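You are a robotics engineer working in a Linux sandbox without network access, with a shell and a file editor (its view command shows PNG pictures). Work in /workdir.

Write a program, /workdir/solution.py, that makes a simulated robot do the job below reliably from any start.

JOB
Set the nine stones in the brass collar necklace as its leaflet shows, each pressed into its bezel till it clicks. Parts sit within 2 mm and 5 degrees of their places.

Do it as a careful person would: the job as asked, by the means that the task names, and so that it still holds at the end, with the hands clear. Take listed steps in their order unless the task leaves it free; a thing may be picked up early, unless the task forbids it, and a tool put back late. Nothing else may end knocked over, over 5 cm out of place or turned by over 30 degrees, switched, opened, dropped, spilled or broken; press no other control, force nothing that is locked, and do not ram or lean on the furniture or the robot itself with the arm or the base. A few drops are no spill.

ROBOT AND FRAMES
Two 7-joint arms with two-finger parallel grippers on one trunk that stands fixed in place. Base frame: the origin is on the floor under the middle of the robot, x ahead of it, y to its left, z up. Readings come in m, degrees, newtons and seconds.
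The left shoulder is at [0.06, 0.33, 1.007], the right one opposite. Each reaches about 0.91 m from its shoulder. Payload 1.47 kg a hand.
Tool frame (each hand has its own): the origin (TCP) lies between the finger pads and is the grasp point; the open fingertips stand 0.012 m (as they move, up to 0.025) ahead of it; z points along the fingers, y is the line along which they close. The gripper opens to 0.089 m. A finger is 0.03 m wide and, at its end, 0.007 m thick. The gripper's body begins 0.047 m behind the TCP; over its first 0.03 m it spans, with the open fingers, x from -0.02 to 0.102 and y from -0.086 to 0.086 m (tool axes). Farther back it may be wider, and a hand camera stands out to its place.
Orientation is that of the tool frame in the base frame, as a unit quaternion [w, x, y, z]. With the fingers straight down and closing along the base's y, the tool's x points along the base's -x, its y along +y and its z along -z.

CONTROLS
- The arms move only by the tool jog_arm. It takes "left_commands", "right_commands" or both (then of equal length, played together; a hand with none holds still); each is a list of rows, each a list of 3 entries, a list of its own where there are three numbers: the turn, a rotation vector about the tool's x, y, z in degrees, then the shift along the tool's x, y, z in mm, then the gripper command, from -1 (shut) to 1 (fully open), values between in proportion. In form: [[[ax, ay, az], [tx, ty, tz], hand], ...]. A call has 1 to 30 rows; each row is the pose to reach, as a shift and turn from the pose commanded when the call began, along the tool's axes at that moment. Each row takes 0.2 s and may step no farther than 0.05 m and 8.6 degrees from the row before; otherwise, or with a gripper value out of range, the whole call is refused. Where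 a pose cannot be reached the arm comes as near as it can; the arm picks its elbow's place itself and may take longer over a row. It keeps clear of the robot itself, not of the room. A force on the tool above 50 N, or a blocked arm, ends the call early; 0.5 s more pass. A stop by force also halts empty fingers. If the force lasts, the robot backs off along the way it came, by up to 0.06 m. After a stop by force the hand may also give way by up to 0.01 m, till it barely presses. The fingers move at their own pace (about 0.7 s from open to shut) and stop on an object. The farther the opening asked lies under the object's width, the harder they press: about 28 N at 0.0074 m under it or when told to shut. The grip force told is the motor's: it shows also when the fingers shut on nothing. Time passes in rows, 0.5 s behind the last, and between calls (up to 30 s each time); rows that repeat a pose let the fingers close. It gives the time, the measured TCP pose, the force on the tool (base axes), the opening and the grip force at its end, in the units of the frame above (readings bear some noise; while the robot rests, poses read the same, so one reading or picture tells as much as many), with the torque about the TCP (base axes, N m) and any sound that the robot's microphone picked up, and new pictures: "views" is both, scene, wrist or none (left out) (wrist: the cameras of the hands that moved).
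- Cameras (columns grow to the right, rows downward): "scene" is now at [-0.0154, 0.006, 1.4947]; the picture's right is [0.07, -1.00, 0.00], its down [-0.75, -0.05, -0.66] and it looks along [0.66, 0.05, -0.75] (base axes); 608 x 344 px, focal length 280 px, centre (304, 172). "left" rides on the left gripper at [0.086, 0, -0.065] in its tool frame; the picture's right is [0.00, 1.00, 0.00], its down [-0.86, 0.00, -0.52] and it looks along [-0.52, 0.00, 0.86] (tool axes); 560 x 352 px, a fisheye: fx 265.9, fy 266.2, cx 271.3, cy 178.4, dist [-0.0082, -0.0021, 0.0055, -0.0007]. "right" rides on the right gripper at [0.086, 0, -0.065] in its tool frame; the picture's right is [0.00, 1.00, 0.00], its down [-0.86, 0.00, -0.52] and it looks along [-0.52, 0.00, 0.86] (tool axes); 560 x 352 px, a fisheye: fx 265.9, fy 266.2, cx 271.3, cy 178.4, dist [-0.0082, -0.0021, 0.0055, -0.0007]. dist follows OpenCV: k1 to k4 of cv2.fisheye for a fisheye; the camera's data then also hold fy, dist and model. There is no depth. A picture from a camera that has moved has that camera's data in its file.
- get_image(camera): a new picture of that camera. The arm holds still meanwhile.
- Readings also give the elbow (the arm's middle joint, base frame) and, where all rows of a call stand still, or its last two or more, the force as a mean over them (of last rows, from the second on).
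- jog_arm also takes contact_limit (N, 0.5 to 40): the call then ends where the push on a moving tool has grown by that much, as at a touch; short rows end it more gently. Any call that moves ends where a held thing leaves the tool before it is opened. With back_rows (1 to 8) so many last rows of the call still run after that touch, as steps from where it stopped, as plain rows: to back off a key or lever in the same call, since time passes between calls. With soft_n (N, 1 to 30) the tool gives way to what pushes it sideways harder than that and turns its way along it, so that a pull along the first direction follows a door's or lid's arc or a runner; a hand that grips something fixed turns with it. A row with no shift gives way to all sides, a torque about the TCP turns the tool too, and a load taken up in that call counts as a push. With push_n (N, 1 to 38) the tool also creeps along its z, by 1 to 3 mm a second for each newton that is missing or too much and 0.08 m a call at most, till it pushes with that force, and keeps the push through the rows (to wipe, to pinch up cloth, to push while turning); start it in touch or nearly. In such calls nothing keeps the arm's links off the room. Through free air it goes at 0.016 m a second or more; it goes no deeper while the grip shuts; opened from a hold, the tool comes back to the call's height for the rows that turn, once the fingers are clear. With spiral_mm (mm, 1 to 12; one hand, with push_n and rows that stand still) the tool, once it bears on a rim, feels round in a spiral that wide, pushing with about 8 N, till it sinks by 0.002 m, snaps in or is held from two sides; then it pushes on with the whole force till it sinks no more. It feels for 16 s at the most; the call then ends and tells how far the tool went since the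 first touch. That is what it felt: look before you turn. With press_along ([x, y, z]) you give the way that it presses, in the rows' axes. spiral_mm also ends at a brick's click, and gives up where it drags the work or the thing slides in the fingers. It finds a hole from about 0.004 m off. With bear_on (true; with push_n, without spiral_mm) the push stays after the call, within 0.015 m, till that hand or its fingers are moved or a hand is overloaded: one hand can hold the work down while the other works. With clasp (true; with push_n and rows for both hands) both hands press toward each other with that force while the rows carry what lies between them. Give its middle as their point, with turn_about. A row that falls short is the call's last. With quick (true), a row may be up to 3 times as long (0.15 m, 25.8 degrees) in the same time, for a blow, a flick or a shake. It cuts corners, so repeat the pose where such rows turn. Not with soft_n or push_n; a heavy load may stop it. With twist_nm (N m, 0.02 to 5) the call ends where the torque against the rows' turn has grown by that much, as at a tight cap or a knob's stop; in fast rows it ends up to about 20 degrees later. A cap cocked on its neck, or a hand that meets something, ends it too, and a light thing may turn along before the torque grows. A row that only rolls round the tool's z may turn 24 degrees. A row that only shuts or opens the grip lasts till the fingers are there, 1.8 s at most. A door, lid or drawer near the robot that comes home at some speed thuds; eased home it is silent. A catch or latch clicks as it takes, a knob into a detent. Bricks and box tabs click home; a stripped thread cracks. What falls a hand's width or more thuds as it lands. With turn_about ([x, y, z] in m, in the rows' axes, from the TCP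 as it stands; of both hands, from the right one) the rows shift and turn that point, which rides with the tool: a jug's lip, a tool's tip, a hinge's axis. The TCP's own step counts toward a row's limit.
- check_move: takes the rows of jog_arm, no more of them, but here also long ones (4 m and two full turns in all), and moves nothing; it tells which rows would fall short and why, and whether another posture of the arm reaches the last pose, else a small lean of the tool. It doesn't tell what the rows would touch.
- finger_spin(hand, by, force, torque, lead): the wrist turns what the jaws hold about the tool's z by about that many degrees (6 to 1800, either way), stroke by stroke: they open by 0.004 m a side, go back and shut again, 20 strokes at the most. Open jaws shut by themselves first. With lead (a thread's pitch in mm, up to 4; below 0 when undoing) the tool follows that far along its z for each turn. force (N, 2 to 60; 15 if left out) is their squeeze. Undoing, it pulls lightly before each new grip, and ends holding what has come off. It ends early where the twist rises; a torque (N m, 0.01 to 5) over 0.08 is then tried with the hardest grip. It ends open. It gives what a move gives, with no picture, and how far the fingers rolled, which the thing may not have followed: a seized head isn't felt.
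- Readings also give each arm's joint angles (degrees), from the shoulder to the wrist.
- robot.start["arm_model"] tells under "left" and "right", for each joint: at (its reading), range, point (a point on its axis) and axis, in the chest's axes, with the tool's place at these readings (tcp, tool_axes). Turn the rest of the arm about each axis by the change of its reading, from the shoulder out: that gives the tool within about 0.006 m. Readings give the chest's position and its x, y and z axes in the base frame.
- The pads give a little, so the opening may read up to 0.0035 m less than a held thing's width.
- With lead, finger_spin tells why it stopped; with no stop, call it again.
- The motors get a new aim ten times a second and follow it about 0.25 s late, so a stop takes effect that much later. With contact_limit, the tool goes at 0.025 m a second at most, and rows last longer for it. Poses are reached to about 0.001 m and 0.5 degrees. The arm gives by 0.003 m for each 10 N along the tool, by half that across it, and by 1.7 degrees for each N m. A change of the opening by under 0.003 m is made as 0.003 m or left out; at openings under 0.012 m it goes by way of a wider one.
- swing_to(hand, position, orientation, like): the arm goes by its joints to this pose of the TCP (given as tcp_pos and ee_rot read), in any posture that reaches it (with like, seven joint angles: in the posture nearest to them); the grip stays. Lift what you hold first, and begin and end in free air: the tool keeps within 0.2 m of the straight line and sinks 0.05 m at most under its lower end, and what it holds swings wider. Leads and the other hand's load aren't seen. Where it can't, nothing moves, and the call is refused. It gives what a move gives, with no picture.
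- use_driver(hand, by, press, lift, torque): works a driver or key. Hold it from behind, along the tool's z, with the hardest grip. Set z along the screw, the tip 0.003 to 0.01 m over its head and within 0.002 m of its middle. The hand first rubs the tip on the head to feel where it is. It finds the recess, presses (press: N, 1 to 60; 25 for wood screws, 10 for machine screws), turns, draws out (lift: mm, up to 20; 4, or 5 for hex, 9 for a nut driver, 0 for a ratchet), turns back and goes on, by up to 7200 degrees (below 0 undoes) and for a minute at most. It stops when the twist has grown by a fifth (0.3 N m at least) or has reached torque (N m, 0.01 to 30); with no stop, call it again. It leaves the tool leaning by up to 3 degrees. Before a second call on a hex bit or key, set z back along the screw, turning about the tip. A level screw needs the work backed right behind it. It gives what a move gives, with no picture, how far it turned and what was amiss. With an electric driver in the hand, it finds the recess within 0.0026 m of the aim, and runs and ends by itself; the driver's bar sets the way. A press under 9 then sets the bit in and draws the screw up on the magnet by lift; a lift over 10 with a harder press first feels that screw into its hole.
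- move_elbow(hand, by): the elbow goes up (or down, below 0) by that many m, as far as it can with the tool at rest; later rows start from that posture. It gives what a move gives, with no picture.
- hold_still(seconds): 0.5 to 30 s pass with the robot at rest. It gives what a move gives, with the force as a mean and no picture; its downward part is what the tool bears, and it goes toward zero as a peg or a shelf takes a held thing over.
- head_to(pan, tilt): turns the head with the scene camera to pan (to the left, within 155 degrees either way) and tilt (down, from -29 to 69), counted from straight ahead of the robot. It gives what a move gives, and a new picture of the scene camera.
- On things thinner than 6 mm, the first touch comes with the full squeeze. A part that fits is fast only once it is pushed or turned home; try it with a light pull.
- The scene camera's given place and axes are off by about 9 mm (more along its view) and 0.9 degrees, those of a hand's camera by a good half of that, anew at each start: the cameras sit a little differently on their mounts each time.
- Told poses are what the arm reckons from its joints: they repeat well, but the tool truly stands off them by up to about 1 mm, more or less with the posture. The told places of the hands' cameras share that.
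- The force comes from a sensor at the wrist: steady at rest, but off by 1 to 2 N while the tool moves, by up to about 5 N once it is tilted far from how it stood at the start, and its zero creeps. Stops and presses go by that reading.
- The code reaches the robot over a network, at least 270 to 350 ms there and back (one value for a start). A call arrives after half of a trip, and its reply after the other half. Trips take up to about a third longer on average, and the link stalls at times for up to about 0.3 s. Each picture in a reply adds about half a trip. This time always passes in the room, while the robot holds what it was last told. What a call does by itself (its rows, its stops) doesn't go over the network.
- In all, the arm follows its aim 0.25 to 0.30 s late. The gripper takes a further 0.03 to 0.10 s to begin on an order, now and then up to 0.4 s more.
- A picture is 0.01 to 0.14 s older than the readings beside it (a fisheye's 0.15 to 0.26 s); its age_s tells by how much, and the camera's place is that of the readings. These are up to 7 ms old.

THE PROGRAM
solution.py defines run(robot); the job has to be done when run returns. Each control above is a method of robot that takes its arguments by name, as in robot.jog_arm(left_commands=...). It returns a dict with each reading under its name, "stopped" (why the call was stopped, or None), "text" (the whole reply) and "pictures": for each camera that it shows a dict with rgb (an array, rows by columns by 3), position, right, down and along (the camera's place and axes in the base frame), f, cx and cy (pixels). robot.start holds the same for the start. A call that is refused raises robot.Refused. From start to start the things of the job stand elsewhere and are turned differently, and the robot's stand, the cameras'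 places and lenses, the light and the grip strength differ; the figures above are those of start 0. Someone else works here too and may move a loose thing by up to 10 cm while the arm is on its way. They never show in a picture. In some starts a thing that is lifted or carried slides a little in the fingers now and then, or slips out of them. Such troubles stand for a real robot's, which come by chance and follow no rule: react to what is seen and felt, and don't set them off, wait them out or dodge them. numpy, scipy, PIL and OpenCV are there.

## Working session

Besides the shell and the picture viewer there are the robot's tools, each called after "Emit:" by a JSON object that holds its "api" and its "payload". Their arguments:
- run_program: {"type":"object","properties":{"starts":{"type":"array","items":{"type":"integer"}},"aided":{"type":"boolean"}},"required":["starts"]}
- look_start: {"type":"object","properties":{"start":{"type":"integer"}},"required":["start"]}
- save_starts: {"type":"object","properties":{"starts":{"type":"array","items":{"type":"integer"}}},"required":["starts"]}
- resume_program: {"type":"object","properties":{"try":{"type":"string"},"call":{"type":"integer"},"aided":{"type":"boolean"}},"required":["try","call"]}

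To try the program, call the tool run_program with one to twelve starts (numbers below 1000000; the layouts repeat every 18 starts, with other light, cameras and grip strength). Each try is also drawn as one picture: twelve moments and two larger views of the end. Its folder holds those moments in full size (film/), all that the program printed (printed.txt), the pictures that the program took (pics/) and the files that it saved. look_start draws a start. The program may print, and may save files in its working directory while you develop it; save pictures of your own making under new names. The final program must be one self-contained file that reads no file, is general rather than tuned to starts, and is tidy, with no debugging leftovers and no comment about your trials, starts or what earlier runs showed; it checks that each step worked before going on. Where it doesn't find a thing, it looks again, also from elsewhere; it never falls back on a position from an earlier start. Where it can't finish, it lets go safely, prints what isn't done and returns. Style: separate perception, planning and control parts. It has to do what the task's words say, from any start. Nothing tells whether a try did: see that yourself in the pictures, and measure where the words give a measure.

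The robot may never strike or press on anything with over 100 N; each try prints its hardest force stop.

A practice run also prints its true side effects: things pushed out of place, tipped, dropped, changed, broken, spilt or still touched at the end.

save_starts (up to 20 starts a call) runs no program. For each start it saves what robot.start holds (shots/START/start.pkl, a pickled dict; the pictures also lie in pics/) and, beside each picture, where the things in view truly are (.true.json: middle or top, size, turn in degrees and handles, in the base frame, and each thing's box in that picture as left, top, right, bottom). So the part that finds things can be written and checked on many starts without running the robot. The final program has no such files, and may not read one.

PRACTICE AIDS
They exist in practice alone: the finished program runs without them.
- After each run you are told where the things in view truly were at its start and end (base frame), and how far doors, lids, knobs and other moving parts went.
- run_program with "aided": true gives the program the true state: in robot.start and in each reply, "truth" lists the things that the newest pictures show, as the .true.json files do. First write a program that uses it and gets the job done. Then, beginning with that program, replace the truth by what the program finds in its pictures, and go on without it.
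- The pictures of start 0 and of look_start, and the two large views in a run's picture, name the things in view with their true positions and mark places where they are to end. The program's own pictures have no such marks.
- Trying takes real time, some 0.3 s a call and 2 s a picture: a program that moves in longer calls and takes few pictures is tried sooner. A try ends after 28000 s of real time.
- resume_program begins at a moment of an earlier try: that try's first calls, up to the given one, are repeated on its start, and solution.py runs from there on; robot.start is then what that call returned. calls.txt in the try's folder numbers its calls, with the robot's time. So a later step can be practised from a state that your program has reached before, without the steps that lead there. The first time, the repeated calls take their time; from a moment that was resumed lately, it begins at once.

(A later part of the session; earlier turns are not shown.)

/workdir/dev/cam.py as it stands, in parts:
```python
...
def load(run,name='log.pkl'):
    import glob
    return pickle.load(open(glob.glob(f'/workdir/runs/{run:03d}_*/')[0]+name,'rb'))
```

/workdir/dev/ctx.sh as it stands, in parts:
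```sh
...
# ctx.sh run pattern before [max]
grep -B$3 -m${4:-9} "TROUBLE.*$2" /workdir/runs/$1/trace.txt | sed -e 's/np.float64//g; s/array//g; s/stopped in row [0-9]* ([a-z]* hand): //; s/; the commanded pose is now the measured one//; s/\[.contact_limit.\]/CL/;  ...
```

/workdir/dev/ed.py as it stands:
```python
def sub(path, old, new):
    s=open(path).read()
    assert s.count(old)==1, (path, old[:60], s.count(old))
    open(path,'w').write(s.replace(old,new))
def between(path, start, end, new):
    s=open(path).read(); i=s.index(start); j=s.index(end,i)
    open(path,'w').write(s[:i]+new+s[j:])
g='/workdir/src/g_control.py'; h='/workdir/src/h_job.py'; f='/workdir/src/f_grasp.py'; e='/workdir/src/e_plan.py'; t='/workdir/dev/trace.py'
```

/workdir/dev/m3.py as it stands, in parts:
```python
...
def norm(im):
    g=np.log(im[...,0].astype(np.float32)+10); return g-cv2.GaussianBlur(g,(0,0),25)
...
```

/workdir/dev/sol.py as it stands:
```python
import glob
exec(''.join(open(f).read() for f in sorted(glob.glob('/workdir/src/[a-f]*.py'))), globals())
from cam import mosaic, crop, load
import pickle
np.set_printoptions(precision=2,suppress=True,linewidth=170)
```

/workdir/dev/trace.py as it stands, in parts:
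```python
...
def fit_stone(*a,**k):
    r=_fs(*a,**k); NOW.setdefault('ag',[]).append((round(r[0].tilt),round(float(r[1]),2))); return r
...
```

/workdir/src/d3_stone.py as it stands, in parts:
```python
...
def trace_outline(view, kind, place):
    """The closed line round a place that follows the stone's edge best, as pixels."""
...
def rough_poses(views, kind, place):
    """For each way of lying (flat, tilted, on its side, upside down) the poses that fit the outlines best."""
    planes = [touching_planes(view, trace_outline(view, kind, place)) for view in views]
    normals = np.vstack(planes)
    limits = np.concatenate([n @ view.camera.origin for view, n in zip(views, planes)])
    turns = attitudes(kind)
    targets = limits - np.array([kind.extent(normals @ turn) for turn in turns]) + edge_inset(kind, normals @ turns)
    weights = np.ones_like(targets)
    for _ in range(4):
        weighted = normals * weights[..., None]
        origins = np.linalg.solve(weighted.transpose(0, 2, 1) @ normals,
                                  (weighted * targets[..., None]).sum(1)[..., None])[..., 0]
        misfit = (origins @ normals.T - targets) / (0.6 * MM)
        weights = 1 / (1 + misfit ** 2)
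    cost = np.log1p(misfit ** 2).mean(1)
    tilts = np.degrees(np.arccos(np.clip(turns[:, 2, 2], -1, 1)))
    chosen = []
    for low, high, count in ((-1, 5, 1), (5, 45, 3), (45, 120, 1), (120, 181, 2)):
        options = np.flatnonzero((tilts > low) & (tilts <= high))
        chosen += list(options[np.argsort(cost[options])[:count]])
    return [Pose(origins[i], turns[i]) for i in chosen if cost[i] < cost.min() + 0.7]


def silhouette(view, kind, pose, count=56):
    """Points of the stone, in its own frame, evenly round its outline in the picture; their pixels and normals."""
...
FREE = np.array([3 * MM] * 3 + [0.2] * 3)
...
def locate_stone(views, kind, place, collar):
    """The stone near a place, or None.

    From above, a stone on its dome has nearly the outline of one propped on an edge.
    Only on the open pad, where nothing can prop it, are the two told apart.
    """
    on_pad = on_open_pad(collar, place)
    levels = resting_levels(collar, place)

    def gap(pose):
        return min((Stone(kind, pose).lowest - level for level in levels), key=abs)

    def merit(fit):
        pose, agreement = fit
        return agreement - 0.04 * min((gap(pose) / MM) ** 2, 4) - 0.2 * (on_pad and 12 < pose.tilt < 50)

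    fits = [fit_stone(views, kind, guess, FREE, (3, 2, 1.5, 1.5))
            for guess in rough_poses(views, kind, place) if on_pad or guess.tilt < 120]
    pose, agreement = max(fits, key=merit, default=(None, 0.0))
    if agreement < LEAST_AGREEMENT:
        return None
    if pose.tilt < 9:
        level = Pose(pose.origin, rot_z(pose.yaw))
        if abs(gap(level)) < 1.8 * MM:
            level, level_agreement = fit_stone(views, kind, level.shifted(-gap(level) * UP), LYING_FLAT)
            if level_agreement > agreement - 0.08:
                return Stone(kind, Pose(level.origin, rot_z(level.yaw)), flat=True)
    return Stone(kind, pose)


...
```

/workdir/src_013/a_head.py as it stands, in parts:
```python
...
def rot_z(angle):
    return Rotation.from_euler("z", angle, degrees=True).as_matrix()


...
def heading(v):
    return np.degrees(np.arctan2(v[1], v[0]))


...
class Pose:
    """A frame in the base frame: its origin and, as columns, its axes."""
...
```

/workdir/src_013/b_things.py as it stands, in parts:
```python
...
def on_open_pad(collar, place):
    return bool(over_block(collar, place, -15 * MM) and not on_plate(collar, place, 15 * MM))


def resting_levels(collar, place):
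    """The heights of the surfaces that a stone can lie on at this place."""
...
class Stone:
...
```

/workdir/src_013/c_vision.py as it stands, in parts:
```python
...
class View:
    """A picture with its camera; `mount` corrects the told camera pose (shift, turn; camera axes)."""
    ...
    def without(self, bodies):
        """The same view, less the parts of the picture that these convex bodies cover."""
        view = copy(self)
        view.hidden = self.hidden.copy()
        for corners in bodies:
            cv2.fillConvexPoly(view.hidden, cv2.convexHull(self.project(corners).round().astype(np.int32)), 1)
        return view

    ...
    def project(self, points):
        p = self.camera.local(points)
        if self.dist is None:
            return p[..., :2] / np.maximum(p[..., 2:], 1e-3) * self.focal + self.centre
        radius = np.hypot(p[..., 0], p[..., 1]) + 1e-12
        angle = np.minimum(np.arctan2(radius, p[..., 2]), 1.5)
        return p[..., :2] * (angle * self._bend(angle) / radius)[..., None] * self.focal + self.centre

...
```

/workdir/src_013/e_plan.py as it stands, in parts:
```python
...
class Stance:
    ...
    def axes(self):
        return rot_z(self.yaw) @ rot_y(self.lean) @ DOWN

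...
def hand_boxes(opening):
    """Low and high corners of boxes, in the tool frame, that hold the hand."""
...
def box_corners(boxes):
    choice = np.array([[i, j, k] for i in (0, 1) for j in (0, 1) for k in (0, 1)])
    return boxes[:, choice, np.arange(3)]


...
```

View /tmp/hand.png

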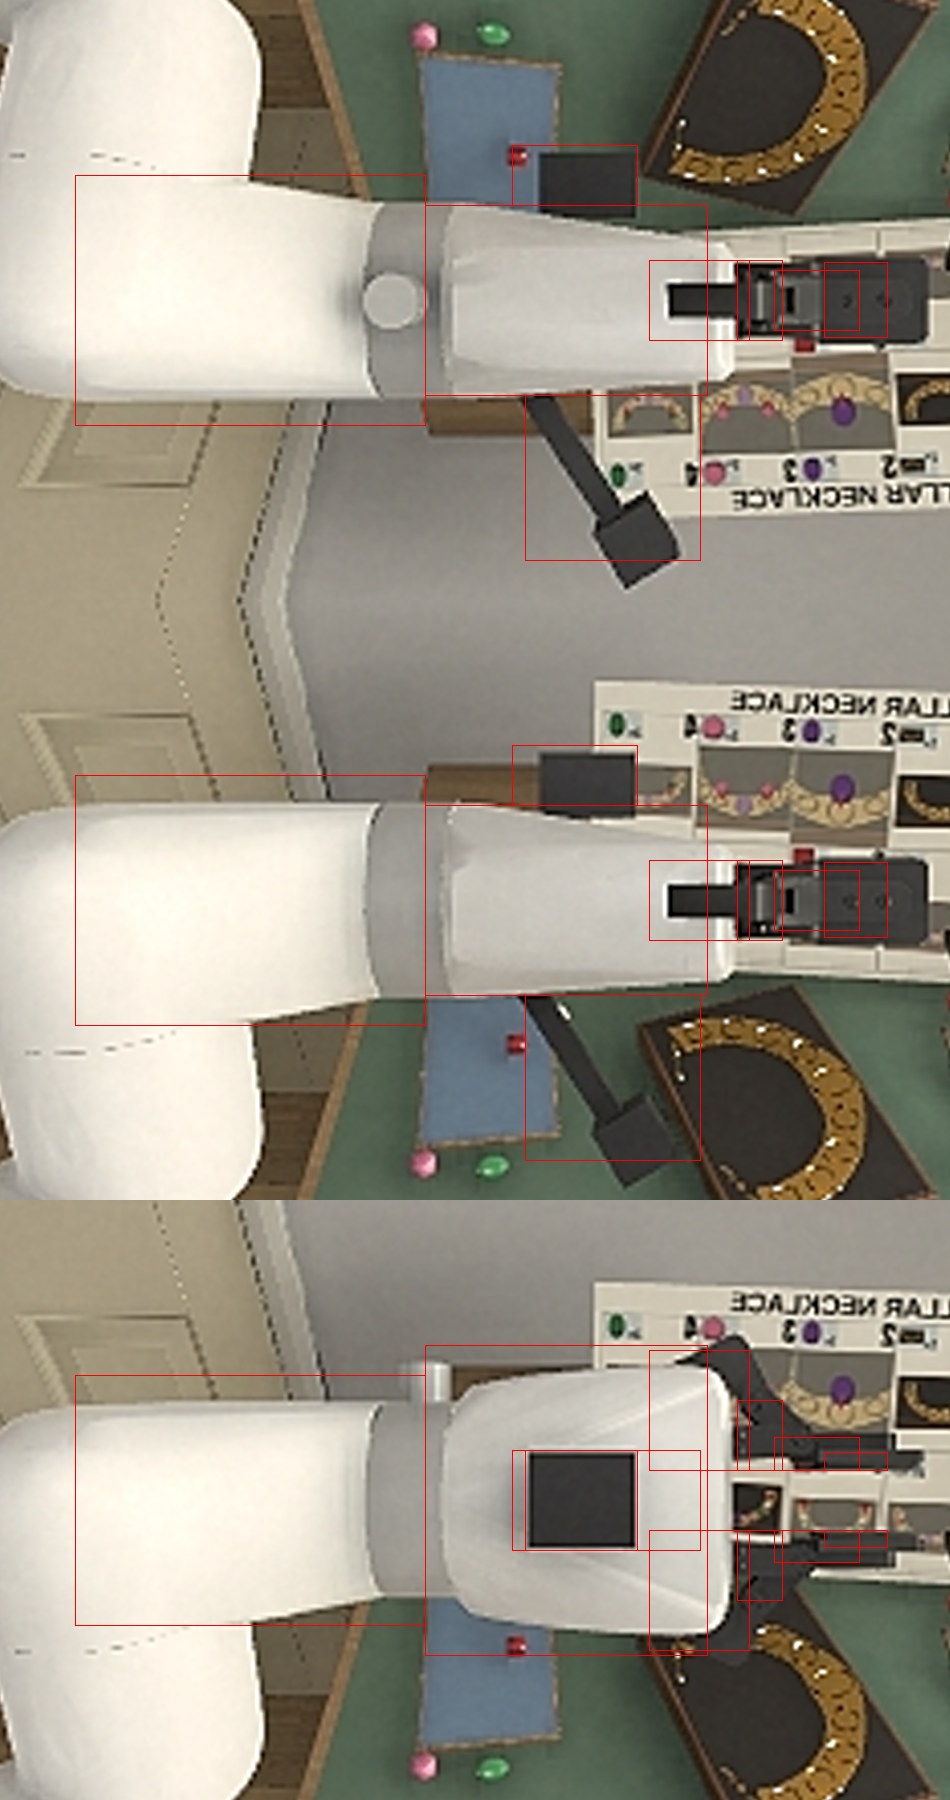

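```bash
cd /workdir/dev; cat > r1.py <<'EOF'
from sol import *
import sys
from multiprocessing import Pool
def view_of(e):
    v=View(e['pic'],e['mount']); return v.without(Pose(*e['tool']).place(box_corners(hand_boxes(e['opening'])[-8:])))
def cases(d):
    L=pickle.load(open(d+'/log.pkl','rb')); out=[]; seen={}
    for i,e in enumerate(L):
        if 'locate' not in e: continue
        name,place,o,ax=e['locate']
        T=[t for t in e['truth'] if name in t['name'] and t['name'].endswith('stone')]
        t=min(T,key=lambda t:np.linalg.norm(place-t['centre']),default=None)
        if not t or np.linalg.norm(place-t['centre'])>0.012 or t['tilt']<4: continue
        key=(name,t['tilt']//5,round(t['centre'][0]*50)); seen[key]=seen.get(key,0)+1
        if seen[key]>3: continue
        out.append((d.split('/')[-1],i,name,place,(o,ax),t,L[i-2:i+1]))
    return out
def work(c):
    d,i,name,place,col,t,es=c; views=[view_of(e) for e in es]; collar=Pose(*col); kind=KIND[name]
    levels=resting_levels(collar,place); res=[]
    G=rough_poses(views,kind,place)
    G+=[Pose(g.origin,rot_z(180)@g.axes) for g in G if 60<g.tilt<120]
    for g in G:
        p,a=fit_stone(views,kind,g,FREE,(3,2,1.5,1.5))
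        res.append((g.tilt,p.tilt,a,min((Stone(kind,p).lowest-l for l in levels),key=abs)/MM,heading(p.axes[:,2])))
    return d,i,name,t['tilt'],on_open_pad(collar,place),res
if __name__=='__main__':
    C=sum([cases(d) for d in sorted(glob.glob('/workdir/runs/01[357]_start*')) if glob.glob(d+'/log.pkl')],[])
    pickle.dump(C,open('tilted.pkl','wb'))
    R=Pool(2).map(work,C); pickle.dump(R,open('r1.pkl','wb'))
    for d,i,name,tt,pad,res in sorted(R,key=lambda r:(r[4],r[3])):
        def best(lo,hi):
            o=[r for r in res if lo<=r[1]<hi]
            return '%3.0f %.2f %4.1f'%max(o,key=lambda r:r[2])[1:4] if o else '     -       '
        print(d,'%3d %-6s %3d %s |'%(i,name,tt,'pad' if pad else '   '),best(0,50),'|',best(120,181),'|',' '.join('%3.0f %.2f h%.0f;'%(r[1],r[2],r[4]) for r in res if 75<r[1]<120))
EOF
time OMP_NUM_THREADS=1 python3 r1.py
```

```text
013_start4  20 purple  16     |  16 0.78  0.0 | 166 0.67 -0.8 | 
017_start13  57 green   16     |  15 0.65 -1.2 | 169 0.57  0.6 | 112 0.44 h-7; 108 0.26 h162;
017_start4  20 purple  16     |  18 0.76  0.1 | 164 0.61 -0.7 | 
013_start2  20 purple  17     |  19 0.64 -0.6 | 164 0.61 -1.3 | 
015_start2  20 purple  17     |  22 0.69 -1.7 | 160 0.59 -2.5 | 
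015_start12  43 green   18     |  12 0.57  1.8 | 163 0.55 -0.7 |  76 0.34 h167;
013_start0  20 purple  19     |  18 0.75 -0.2 | 170 0.65 -0.5 | 
013_start2 123 red     19     |  18 0.76 -0.7 | 162 0.74 -2.2 | 
015_start0  20 purple  19     |  19 0.82 -0.0 | 163 0.63 -0.7 | 
015_start2 119 red     19     |  18 0.75 -0.8 | 159 0.61 -2.6 | 
017_start15  51 green   19     |  17 0.72 -0.6 | 161 0.64 -1.6 | 
015_start9  69 white   20     |  19 0.91 -0.1 | 162 0.86 -1.6 | 
013_start16  73 green   21     |  21 0.79 -0.2 | 159 0.70 -0.8 | 110 0.51 h92; 110 0.34 h-95;
015_start10  32 pink    21     |  22 0.78 -0.2 | 159 0.68 -0.8 | 
015_start11  26 pink    21     |  21 0.76  0.2 | 162 0.60 -0.6 | 
015_start11  37 pink    21     |  22 0.86 -0.1 | 156 0.69 -1.0 | 
015_start6  44 green   21     |  19 0.76 -0.3 | 161 0.62 -1.0 |  93 0.50 h155;  94 0.40 h-16;
015_start6  66 white   21     |  21 0.83 -0.1 | 160 0.76 -1.6 | 
015_start8  32 pink    21     |  26 0.70 -0.6 | 159 0.66 -0.5 | 
015_start9  26 pink    21     |  14 0.77  0.9 | 172 0.64 -0.6 | 
017_start11  26 pink    21     |  20 0.75 -0.1 | 165 0.62 -1.0 | 
017_start16 114 green   21     |  21 0.78 -0.3 | 160 0.68 -0.9 | 
013_start4 101 red     22     |  21 0.84  0.3 | 160 0.73 -0.3 | 
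015_start9 100 red     22     |  23 0.79 -0.0 | 158 0.66 -0.6 | 
017_start4  86 red     22     |  22 0.84  0.1 | 160 0.77 -0.5 | 
013_start0 153 red     23     |  21 0.68  0.0 | 160 0.67 -1.3 |  95 0.43 h117;  91 0.23 h-68;
013_start1  32 pink    23     |  27 0.74 -0.7 | 157 0.68 -0.9 | 
015_start0  91 red     23     |  19 0.69  0.4 | 161 0.68 -1.1 | 
015_start12  20 purple  23     |  25 0.79 -0.7 | 156 0.70 -1.1 |  92 0.42 h119;  88 0.19 h-60;
017_start1  32 pink    23     |  25 0.71 -0.5 | 158 0.67 -1.0 | 
017_start7 220 green   23     |  22 0.75 -0.6 | 159 0.68 -1.1 |  78 0.26 h165;
015_start10  49 green   24     |  13 0.62  0.4 | 159 0.70 -1.4 | 
015_start5  72 red     24     |  26 0.71 -0.5 | 156 0.64 -1.6 |  85 0.46 h4;  84 0.29 h179;
017_start13  32 pink    24     |  22 0.79 -0.1 | 160 0.70 -0.7 | 
017_start17  77 white   24     |  23 0.94  0.4 | 159 0.83 -0.3 | 
013_start4  37 pink    25     |  24 0.86  0.3 | 157 0.72 -0.3 | 
015_start11 210 red     25     |  25 0.65 -0.0 | 148 0.58 -1.1 | 
015_start3  56 white   25     |  23 0.78  0.4 | 151 0.41 -0.4 |  86 0.54 h-150;  96 0.31 h24;
017_start11  74 red     25     |  25 0.75 -0.3 | 155 0.70 -1.2 |  92 0.47 h64;  86 0.29 h-107;
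017_start13  88 red     25     |  28 0.73 -0.3 | 153 0.64 -1.5 | 
017_start17  44 green   25     |  15 0.63  1.5 | 164 0.66 -0.1 |  93 0.57 h68;  94 0.44 h-104;
017_start3 103 white   25     |  24 0.77  0.5 | 156 0.68 -0.7 | 
017_start4  37 pink    25     |  24 0.89  0.4 | 157 0.73 -0.2 | 
013_start16 127 red     26     |  25 0.76  0.1 | 157 0.68 -0.8 | 
017_start16 148 red     26     |  26 0.79 -0.2 | 155 0.68 -0.7 | 
013_start16  84 white   28     |  27 0.88 -0.3 | 156 0.67 -0.5 | 
017_start16 131 white   28     |  27 0.92 -0.3 | 155 0.69 -0.5 | 
013_start14  95 white   29     |  30 0.91 -0.3 | 151 0.83 -1.0 | 
015_start14  58 white   29     |  29 0.89 -0.3 | 152 0.83 -1.0 | 
017_start14  90 white   29     |  30 0.91 -0.4 | 151 0.84 -1.1 | 
013_start0 158 red     31     |  30 0.76 -0.3 | 150 0.75 -0.9 | 
015_start0  80 red     31     |  33 0.73 -0.1 | 150 0.65 -0.4 | 
013_start0  49 pink    32     |  29 0.83  0.3 | 153 0.67  0.2 | 
015_start0  31 pink    32     |  29 0.83  0.7 | 154 0.68  0.5 | 
015_start6  55 white   32     |  31 0.93  0.1 | 151 0.71  0.3 | 
017_start13  74 white   32     |  30 0.92 -0.2 | 152 0.67 -0.1 | 
015_start9  37 pink    35     |  34 0.85  0.1 | 149 0.63  0.4 | 
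015_start14 141 red     90     |  23 0.42 -0.1 | 157 0.39 -0.9 |  91 0.84 h-163;  82 0.51 h21;
015_start14 181 red     90     |  24 0.41  0.5 | 157 0.38 -1.7 |  91 0.85 h-163; 110 0.38 h-144;  92 0.58 h16;
015_start14 196 red     90     |  47 0.51 -1.7 |      -        |  90 0.63 h17;  91 0.89 h-163;
013_start14  60 green  159     |  22 0.64  0.7 | 160 0.70 -0.2 | 110 0.43 h-16; 120 0.40 h153;
013_start16  47 green  159     |  18 0.78  1.2 | 163 0.76 -0.2 |  77 0.30 h159;
015_start14  44 green  159     |  20 0.60  0.7 | 161 0.69 -0.5 | 
017_start14  38 green  159     |  22 0.62  0.7 | 160 0.71 -0.3 | 
017_start16  38 green  159     |  19 0.74  1.4 | 161 0.70  0.3 | 
013_start14 119 red    160     |  25 0.74  0.3 | 155 0.73 -0.8 | 
015_start14  75 red    160     |  26 0.75  0.5 | 154 0.71 -0.5 | 
017_start13 107 red    160     |  24 0.52  0.1 | 158 0.60 -0.3 | 
017_start13 115 red    160     |  23 0.53  0.2 | 158 0.61 -0.4 | 
017_start13 127 red    160     |  23 0.50  0.2 | 158 0.61 -0.3 | 
017_start14 111 red    160     |  27 0.73  0.0 | 153 0.71 -0.9 | 
017_start7  34 pink   163     |  19 0.83  1.3 | 163 0.80  0.2 | 
013_start0 180 red     90 pad |   6 0.33  1.0 | 146 0.34 -1.7 |  90 0.75 h-44;  92 0.56 h136;
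013_start14  70 green   90 pad |  21 0.54 -1.2 | 157 0.52 -2.0 |  91 0.79 h63;  91 0.64 h-118;
013_start16  62 green   90 pad |   5 0.56  2.0 | 134 0.55 -2.2 |  90 0.77 h-91;  92 0.64 h90;
015_start14 153 red     90 pad |  20 0.44  0.8 | 160 0.43 -1.3 |  91 0.88 h61;  93 0.59 h-121;
017_start14  53 green   90 pad |  21 0.54 -1.0 | 164 0.49 -1.0 |  93 0.60 h-123;  84 0.22 h57;
017_start14  79 green   90 pad |  12 0.54  0.7 | 167 0.57 -0.4 |  91 0.78 h57;  97 0.58 h-123;
017_start16 103 green   90 pad |  14 0.50  1.6 | 166 0.55  0.2 |  88 0.81 h104;  94 0.59 h-77;
017_start17  49 green  116 pad |  23 0.60 -1.9 | 158 0.61 -2.9 | 116 0.82 h115; 118 0.33 h-53;
017_start17  54 green  116 pad |  46 0.49 -1.5 | 139 0.62 -0.1 | 117 0.82 h85;
017_start14  64 green  159 pad |  22 0.68  0.6 | 161 0.70 -0.3 | 
013_start0 175 red    160 pad |  21 0.76  0.3 | 159 0.82 -1.1 |  89 0.50 h58;  90 0.28 h-117;
015_start14 148 red    160 pad |  20 0.72  0.3 | 160 0.79 -1.0 | 
015_start14  80 red    171 pad |   0 0.73  3.6 | 179 0.74 -0.1 | 
017_start7  39 pink   177 pad |   2 0.76  2.9 | 179 0.76 -0.6 | 
017_start7  44 pink   179 pad |   2 0.79  3.3 | 180 0.78 -0.2 | 
017_start7  49 pink   179 pad |   2 0.78  3.1 | 180 0.78 -0.4 | 
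013_start14  65 green  180 pad |   2 0.72  2.5 | 175 0.66 -1.1 |  83 0.29 h155;
013_start14 142 red    180 pad |   1 0.80  2.9 | 178 0.81 -0.8 | 
013_start14 151 red    180 pad |   3 0.74  2.6 | 179 0.78 -0.8 | 
013_start14 160 red    180 pad |   1 0.78  2.8 | 179 0.82 -0.6 | 
013_start14 169 red    180 pad |   4 0.73  2.3 | 177 0.77 -0.8 | 
013_start16  52 green  180 pad |   3 0.83  3.2 | 177 0.78 -0.0 |  92 0.47 h87; 102 0.46 h-90;
013_start16  57 green  180 pad |   2 0.77  3.1 | 176 0.76 -0.5 |  78 0.28 h-169;
015_start14  85 red    180 pad |   3 0.74  2.6 | 177 0.78 -0.5 | 
015_start14  90 red    180 pad |   2 0.78  2.5 | 178 0.79 -0.7 | 
015_start14  95 red    180 pad |   2 0.77  2.6 | 179 0.81 -0.7 | 
015_start14 110 red    180 pad |   1 0.81  3.1 | 179 0.86 -0.5 | 
017_start13 252 red    180 pad |   0 0.84  2.9 | 179 0.86 -0.9 | 
017_start13 257 red    180 pad |   1 0.81  3.1 | 179 0.85 -0.6 | 
017_start13 262 red    180 pad |   0 0.83  2.9 | 179 0.87 -0.8 | 
017_start14  43 green  180 pad |   2 0.70  3.2 | 179 0.68 -0.4 |  77 0.25 h166;
017_start14  48 green  180 pad |   8 0.68  2.3 | 171 0.71 -0.7 | 
017_start14 126 red    180 pad |   0 0.83  3.3 | 178 0.85 -0.5 | 
017_start14 135 red    180 pad |   1 0.77  2.9 | 179 0.82 -0.6 | 
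017_start14 144 red    180 pad |   2 0.75  2.8 | 179 0.83 -0.5 | 
017_start14 214 red    180 pad |   1 0.77  3.2 | 178 0.79 -0.4 | 
017_start14 222 red    180 pad |   2 0.82  2.7 | 179 0.89 -0.5 | 117 0.56 h-68; 110 0.36 h114;
017_start16  43 green  180 pad |   3 0.83  2.9 | 178 0.78 -0.5 |  81 0.47 h84;  91 0.29 h-100;
017_start16  48 green  180 pad |   2 0.79  3.2 | 177 0.75 -0.4 | 105 0.47 h4;  91 0.34 h179;
017_start16  53 green  180 pad |   2 0.79  3.4 | 176 0.73 -0.3 |  83 0.36 h-171;
017_start7  54 pink   180 pad |   2 0.78  3.1 | 180 0.79 -0.3 | 
017_start7  59 pink   180 pad |   2 0.84  3.0 | 179 0.82 -0.5 | 
017_start7  64 pink   180 pad |   2 0.84  2.6 | 179 0.86 -0.9 | 
017_start7  72 pink   180 pad |   1 0.71  3.1 | 179 0.73 -0.6 | 
017_start7  87 pink   180 pad |   2 0.78  2.4 | 178 0.78 -1.0 | 
017_start7  96 pink   180 pad |   3 0.81  2.3 | 178 0.79 -1.0 | 
real	0m42.483s
user	0m41.414s
sys	0m3.926s
```

```bash
cd /workdir/dev; python3 - <<'EOF'
from ed import *
d='/workdir/src/d3_stone.py'
sub(d,'''    tilts = np.degrees(np.arccos(np.clip(turns[:, 2, 2], -1, 1)))
    chosen = []
    for low, high, count in ((-1, 5, 1), (5, 45, 3), (45, 120, 1), (120, 181, 2)):
        options = np.flatnonzero((tilts > low) & (tilts <= high))
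        chosen += list(options[np.argsort(cost[options])[:count]])
    return [Pose(origins[i], turns[i]) for i in chosen if cost[i] < cost.min() + 0.7]
''','''    domes = turns[:, :, 2]
    tilts = np.degrees(np.arccos(np.clip(domes[:, 2], -1, 1)))

    def best(among, count):
        return list(np.flatnonzero(among)[np.argsort(cost[among])[:count]])

    sideways = (tilts > 45) & (tilts < 120)
    chosen = best(sideways, 1)
    chosen += best(sideways & (domes @ domes[chosen[0]] < -0.5), 1)
    chosen += best(tilts < 5, 1) + best((tilts > 5) & (tilts < 45), 3) + best(tilts > 120, 2)
    return [Pose(origins[i], turns[i]) for i in chosen if cost[i] < cost.min() + 0.7]
''')
EOF
cat > r2.py <<'EOF'
from r1 import *
C=pickle.load(open('tilted.pkl','rb'))
ims=[]
for c in C:
    d,i,name,place,col,t,es=c
    if 80<t['tilt']<120:
        views=[view_of(e) for e in es]; kind=KIND[name]
        print(d,i,name,mm:=np.round((place-t['centre'])/MM),[ '%3.0f h%.0f>%3.0f h%.0f %.2f'%(g.tilt,heading(g.axes[:,2]),p.tilt,heading(p.axes[:,2]),a) for g in rough_poses(views,kind,place) for p,a in [fit_stone(views,kind,g,FREE,(3,2,1.5,1.5))] if 45<g.tilt<120])
        if d=='017_start14':
            for v,e in zip(views,es):
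                c0=v.project(np.array(t['centre'])).astype(int); im=np.array(e['pic']['rgb']).astype(np.uint8)
                im=cv2.resize(np.pad(im,((50,50),(50,50),(0,0)))[c0[1]:c0[1]+100,c0[0]:c0[0]+100],None,fx=5,fy=5,interpolation=cv2.INTER_CUBIC)
                for q in (trace_outline(v,kind,place)-c0+50)*5+2: cv2.circle(im,tuple(map(int,q)),1,(255,0,0),-1)
                ims.append(im)
cv2.imwrite('/tmp/a.png',np.vstack([np.hstack(ims[:3]),np.hstack(ims[3:6])])[...,::-1])
EOF
python3 r2.py
```

```text
013_start0 180 red [-0. -0.  1.] [' 90 h-51> 90 h-44 0.75', ' 90 h137> 92 h137 0.53']
013_start14 70 green [-0. -3.  1.] [' 90 h69> 91 h63 0.79', ' 90 h-120> 91 h-118 0.64']
013_start16 62 green [-1.  1.  1.] [' 90 h-86> 90 h-91 0.77', ' 90 h86> 92 h90 0.64']
015_start14 141 red [ 1. -0.  3.] [' 90 h-154> 91 h-163 0.84', ' 90 h17> 93 h17 0.58']
015_start14 153 red [-1. -1.  0.] [' 90 h51> 91 h61 0.88', ' 90 h-120> 94 h-120 0.62']
015_start14 181 red [1. 0. 3.] [' 90 h-171> 91 h-163 0.85', ' 90 h17> 92 h16 0.57']
015_start14 196 red [1. 0. 3.] [' 90 h17> 90 h17 0.63', ' 90 h-154> 91 h-163 0.89']
017_start14 53 green [-0. -2.  1.] [' 90 h-120> 93 h-123 0.60', ' 90 h51> 89 h58 0.77']
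017_start14 79 green [-1. -1.  1.] [' 90 h51> 91 h57 0.78', ' 90 h-120> 97 h-121 0.57']
017_start16 103 green [-0. -2.  1.] [' 90 h103> 88 h104 0.81', ' 90 h-69> 94 h-76 0.65']
017_start17 49 green [-1. -0.  2.] ['110 h126>116 h115 0.82', ' 70 h-72> 67 h-64 0.70']
017_start17 54 green [-2. -2.  0.] ['110 h90>117 h85 0.82', ' 70 h-90> 67 h-94 0.56']
```

View /tmp/a.png

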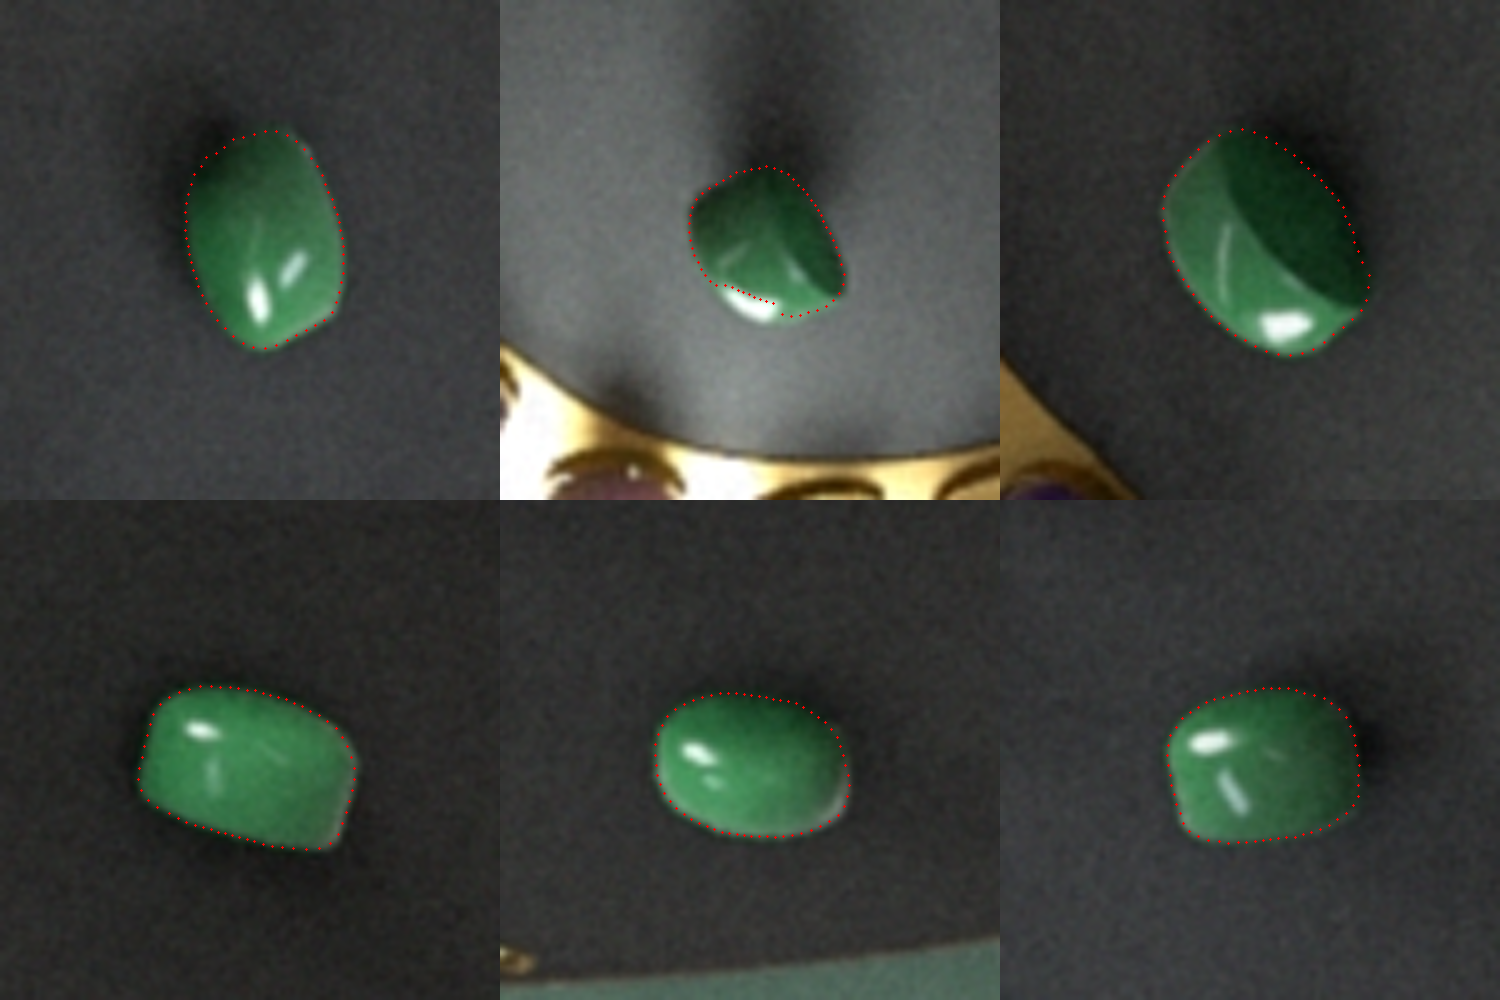

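```bash
cd /workdir/dev; cp -r ../src ../src_017; python3 - <<'EOF'
from ed import *
d='/workdir/src/d3_stone.py'
sub(d,'''    From above, a stone on its dome has nearly the outline of one propped on an edge.
    Only on the open pad, where nothing can prop it, are the two told apart.
''','''    From above, a stone on its dome has nearly the outline of one propped on an edge.
    Only on the open pad, where nothing can prop it, are the two surely told apart.
''')
sub(d,'''        return agreement - 0.04 * min((gap(pose) / MM) ** 2, 4) - 0.2 * (on_pad and 12 < pose.tilt < 50)

    fits = [fit_stone(views, kind, guess, FREE, (3, 2, 1.5, 1.5))
            for guess in rough_poses(views, kind, place) if on_pad or guess.tilt < 120]
    pose, agreement = max(fits, key=merit, default=(None, 0.0))
''','''        unlikely = 0.2 * (12 < pose.tilt < 50) if on_pad else 0.04 * (pose.tilt > 120)
        return agreement - 0.04 * min((gap(pose) / MM) ** 2, 4) - unlikely

    fits = [fit_stone(views, kind, guess, FREE, (3, 2, 1.5, 1.5)) for guess in rough_poses(views, kind, place)]
    pose, agreement = max(fits, key=merit, default=(None, 0.0))
''')
EOF
cat > r3.py <<'EOF'
from r1 import *
def allcases(d):
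    L=pickle.load(open(d+'/log.pkl','rb')); out=[]
    for i,e in enumerate(L):
        if 'locate' not in e: continue
        name,place,o,ax=e['locate']
        T=[t for t in e['truth'] if name in t['name'] and t['name'].endswith('stone')]
        t=min(T,key=lambda t:np.linalg.norm(place-t['centre']),default=None)
        if not t or np.linalg.norm(place-t['centre'])>0.012: continue
        out.append((d.split('/')[-1],i,name,place,(o,ax),t,L[i-2:i+1]))
    return out
def work(dd):
    out=[]
    for d,i,name,place,col,t,es in allcases(dd):
        s=locate_stone([view_of(e) for e in es],KIND[name],place,Pose(*col))
        out.append((d,i,name,t['tilt'],t['centre'][2],on_open_pad(Pose(*col),place),s and (round(s.pose.tilt),s.flat)))
    return out
if __name__=='__main__':
    R=sum(Pool(2).map(work,[d for d in sorted(glob.glob('/workdir/runs/01[57]_start*')) if glob.glob(d+'/log.pkl')]),[])
    print(len(R))
    for r in R:
        if not r[6] or abs(r[6][0]-r[3])>12 or (r[3]<3)!=r[6][1]: print(r)
EOF
time OMP_NUM_THREADS=1 python3 r3.py
```

```text
401
('015_start14', 75, 'red', 160, 0.747, False, (26, False))
('015_start9', 74, 'white', 0, 0.777, True, (174, False))
('017_start14', 111, 'red', 160, 0.747, False, (27, False))
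('017_start16', 38, 'green', 159, 0.747, False, (21, False))
('017_start17', 44, 'green', 25, 0.751, False, (164, False))
('017_start7', 34, 'pink', 163, 0.754, False, (19, False))
real	1m42.495s
user	2m23.104s
sys	0m3.168s
```

```bash
cd /workdir; grep -B4 -A4 "locate pic 74" runs/015_start9/trace.txt | sed -e 's/np.float64//g; s/  */ /g' | cut -c1-230; grep -n "slice(\|\[4:\]\|\[:2\].mean" src/*.py
```

```text
[317 638] opening 88.8 -> 88.8 S([361.2 469.9 970.8] y74.9 l-0.1)
[318 640] move_elbow l [ 29. -40. -42.] -> [-22. -28. -2.] 
[324 649] collar P([616. 127.9 771.8] y-88.0 t0.0) 131 moved [-0.9 0.2 -0.2] -0.03
[324 649] seen (white[590. 128. 780.]0.66)
[324 649] locate pic 74 [(1, 0.42), (37, 0.43), (37, 0.26), (36, 0.44), (52, 0.44), (174, 0.66), (171, 0.5)] TRUE ([0.591, 0.127, 0.777], 143.0, 0)
[324 649] = examine Stone(white P([591.2 126.7 773.5] y-227.1 t173.8) flat=False low 765.9)
[324 649] = plan Carry(16.4 left S([594.9 133.5 784.2] y-117.1 l54.0) -> S([582.4 118.6 776.3] y45.0 l-24.0) pad)
[324 649] > pick (Stone(white P([591.2 126.7 773.5] y-227.1 t173.8) flat=False low 765.9), Carry(16.4 left S([594.9 133.5 784.2] y-117.1 l54.0) -> S([582.4 118.6 776.3] y45.0 l-24.0) pad))
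[325 652] opening 32.8 -> 32.7 S([491.5 82.2 812. ] y143.7 l-0.3)
src/e_plan.py:113:def clearance(stance, opening, obstacles, parts=slice(None)):
src/e_plan.py:219:    return bool(np.all(distance_to(hand_boxes(opening)[4:], CAMERA_PLACE + parts[:, None] * ray) > parts * radius))
src/f_grasp.py:46:    body = clearance(stance, opening, obstacles, slice(0, 4))
src/f_grasp.py:47:    fingers = clearance(stance, opening, obstacles, slice(4, None))
src/g_control.py:186:        return self.tool.place(box_corners(hand_boxes(self.opening)[4:]))
src/h_job.py:328:                self.table.bumps.append(arm.fingers()[:2].mean(1) - UP * 10 * MM)
```

```bash
cd /workdir; grep -A40 "locate pic 74" runs/015_start9/trace.txt | sed -e 's/np.float64//g; s/  */ /g' | cut -c1-200 | tail -37; cd dev; cat > r4.py <<'EOF'
from r3 import *
ims=[]
for c in allcases('/workdir/runs/015_start9'):
    d,i,name,place,col,t,es=c
    if i==74:
        views=[view_of(e) for e in es]; kind=KIND[name]
        for v,e in zip(views,es):
            c0=v.project(np.array(t['centre'])).astype(int); im=np.array(e['pic']['rgb']).astype(np.uint8)
            im=cv2.resize(np.pad(im,((50,50),(50,50),(0,0)))[c0[1]:c0[1]+100,c0[0]:c0[0]+100],None,fx=5,fy=5,interpolation=cv2.INTER_CUBIC)
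            for q in (trace_outline(v,kind,place)-c0+50)*5+2: cv2.circle(im,tuple(map(int,q)),1,(255,0,0),-1)
            for q in (silhouette(v,kind,Pose(np.array(t['centre']),np.eye(3)))[1]-c0+50)*5+2: cv2.circle(im,tuple(map(int,q)),1,(0,255,0),-1)
            ims.append(im)
cv2.imwrite('/tmp/a.png',np.hstack(ims[:3])[...,::-1])
EOF
python3 r4.py
```

```text
[325 652] opening 32.8 -> 32.7 S([491.5 82.2 812. ] y143.7 l-0.3)
[328 659] check pic 75 (array([-0.3, 0.7, -0. ]), (-0.0)) [0.86, 0.86]
[330 665] opening 0.0 -> 21.6 S([595.3 132.9 783.8] y-117.2 l53.8)
[331 667] = pick True
[331 667] > lay_down ()
[332 673] jog l [] [583.7 115.4 839.3] F [0.7, -0.3, -0.2] op 0.0 ['stopped in row 25 (left hand): the held thing left the tool; the commanded pose is now the measured one']
[332 673] !! TROUBLE stopped in row 25 (left hand): the held thing left the tool; the commanded pose is now the measured one
[332 673] > overview (0)
[333 674] move_elbow l [-6. 35. 39.] -> [18. 29. 10.] 
[334 675] swing_to l [18. 29. 10.] -> [18. 29. 10.] 
[342 686] = overview ()
[342 686] collar P([616.6 125.8 772.5] y-88.0 t0.1) 158 moved [ 0.6 -2.1 0.5] -0.02
[342 686] seen (white[588. 148. 780.]0.70, white[711. 345. 752.]0.47, red[497. 366. 752.]0.40, white[412. 507. 752.]0.17)
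[342 686] > examine (white[588. 148. 780.]0.70)
[343 691] opening 88.8 -> 88.8 S([467. 167.9 972.7] y30.1 l10.2)
[349 701] collar P([616.2 128.2 771.8] y-88.0 t0.0) 105 moved [-0.5 2.4 -0.2] -0.01
[349 701] seen (white[587. 149. 780.]0.66)
[349 701] locate pic 82 [(2, 0.77), (42, 0.41), (38, 0.39), (42, 0.36), (50, 0.46), (177, 0.75), (178, 0.73), (0, 0.77)] TRUE ([0.589, 0.147, 0.777], -18.0, 0)
[349 701] = examine Stone(white P([588.7 147.1 777.4] y3.4 t0.0) flat=True low 769.9)
[349 701] = plan Carry(0.0 left S([588.7 147.1 774.6] y48.4 l0.0) -> S([575. 216.6 776.6] y62.0 l0.0) bezel)
[349 701] > pick (Stone(white P([588.7 147.1 777.4] y3.4 t0.0) flat=True low 769.9), Carry(0.0 left S([588.7 147.1 774.6] y48.4 l0.0) -> S([575. 216.6 776.6] y62.0 l0.0) bezel))
[350 704] opening 32.3 -> 32.7 S([478.7 148.8 814.2] y119.9 l0.1)
[353 709] check pic 83 (array([1.1, 0. , 0. ]), (-0.0)) [0.88, 0.88]
[355 716] opening 0.0 -> 21.6 S([590. 148.2 774.4] y48.7 l-0.0)
[356 718] = pick True
[356 718] > insert ()
[358 719] collar P([616.5 128.2 771.9] y-88.0 t0.0) 77 moved [ 0.3 -0. -0.1] 0.05
[358 719] check pic 84 (array([-1. , 0.1, 0. ]), (0.0)) [0.49, 0.47]
[358 719] = line_up (S([576. 217.9 776.3] y62.2 l0.0), -67)
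[360 725] jog l ['contact_limit'] [575.7 217.5 803.4] F [0.4, -0.3, -0.3] op 0.0216 ['stopped in row 8 (left hand): touch']
[361 726] jog l ['contact_limit'] [575.8 217.5 803.5] F [0.3, -0.3, -0.2] op 0.0216 ['stopped in row 3 (left hand): touch']
[361 726] touch_down [-0.4 0. 2.2]
[362 728] opening 26.6 -> 26.5 S([575.8 217.4 778.6] y62.4 l-0.1)
[363 730] = insert -67
[363 730] > press_home (white, -67)
[364 731] opening 0.0 -> 0.0 S([576.5 217.6 808.7] y62.4 l-0.1)
[366 733] collar P([615.9 127.9 772. ] y-88.0 t0.1) 90 moved [-0.6 -0.2 0. ] 0.02
```

View /tmp/a.png

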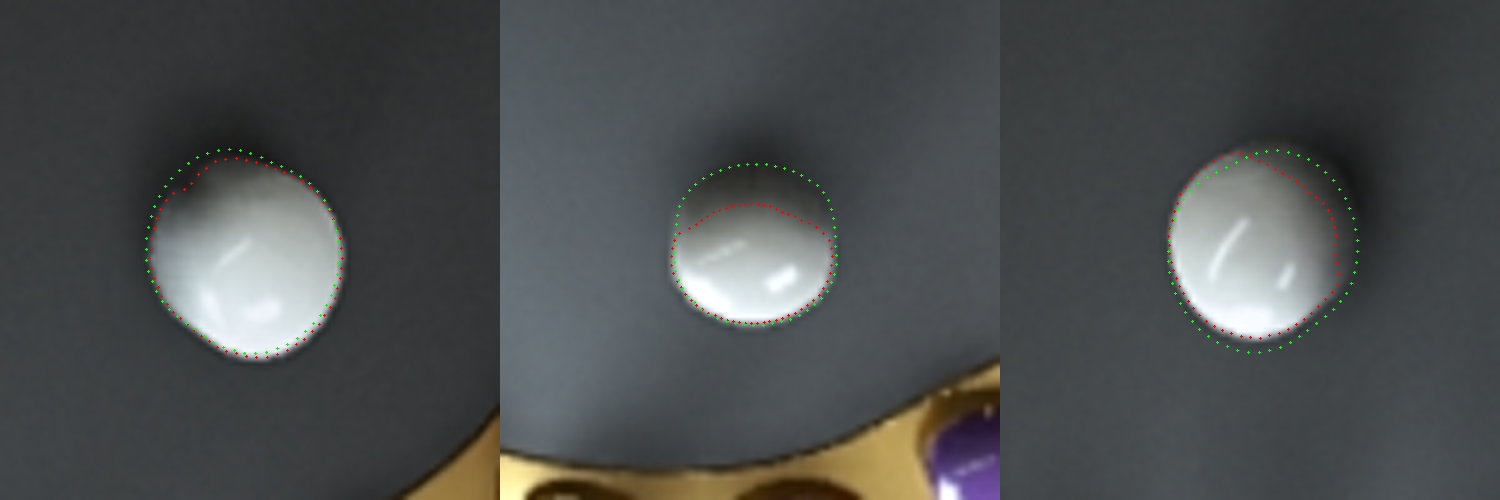

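```bash
cd /workdir/dev; cat > r4.py <<'EOF'
from r3 import *
for c in allcases('/workdir/runs/015_start9'):
    d,i,name,place,col,t,es=c
    if i==74:
        views=[view_of(e) for e in es]; kind=KIND[name]; collar=Pose(*col)
        G=rough_poses(views,kind,place)
        for g in G: print(g.origin/MM,g.tilt)
        print(place/MM,t['centre'])
        for xy in (place[:2],G[2].origin[:2]):
          for sg in (FREE,LYING_FLAT):
            g=Pose(np.append(xy,resting_levels(collar,place)[0]+STONE_HEIGHT/2),np.eye(3))
            p,a=fit_stone(views,kind,g,sg,(3,2,1.5,1.5)); print(p.origin/MM,p.tilt,a)
EOF
python3 r4.py
```

```text
[590.8  128.74 777.73] 49.999999999999986
[591.39 125.63 776.07] 109.99999999999999
[591.37 127.51 778.77] 0.0
[590.88 128.36 778.28] 32.99999999999998
[590.7  128.17 778.48] 32.99999999999999
[591.32 128.42 778.1 ] 32.99999999999999
[591.21 126.81 774.73] 158.00000000000003
[591.46 126.83 774.98] 158.0
[590.11 128.52 779.76] [0.591, 0.127, 0.777]
[591.07 127.59 777.98] 1.5937877297346275 0.5386227172477805
[591.04 127.5  777.88] 7.040397847728103e-06 0.5377548197863763
[591.52 126.76 777.22] 4.376993468524529 0.7210337585234629
[591.46 126.64 777.47] 2.303607239996808e-05 0.7140313975576755
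```

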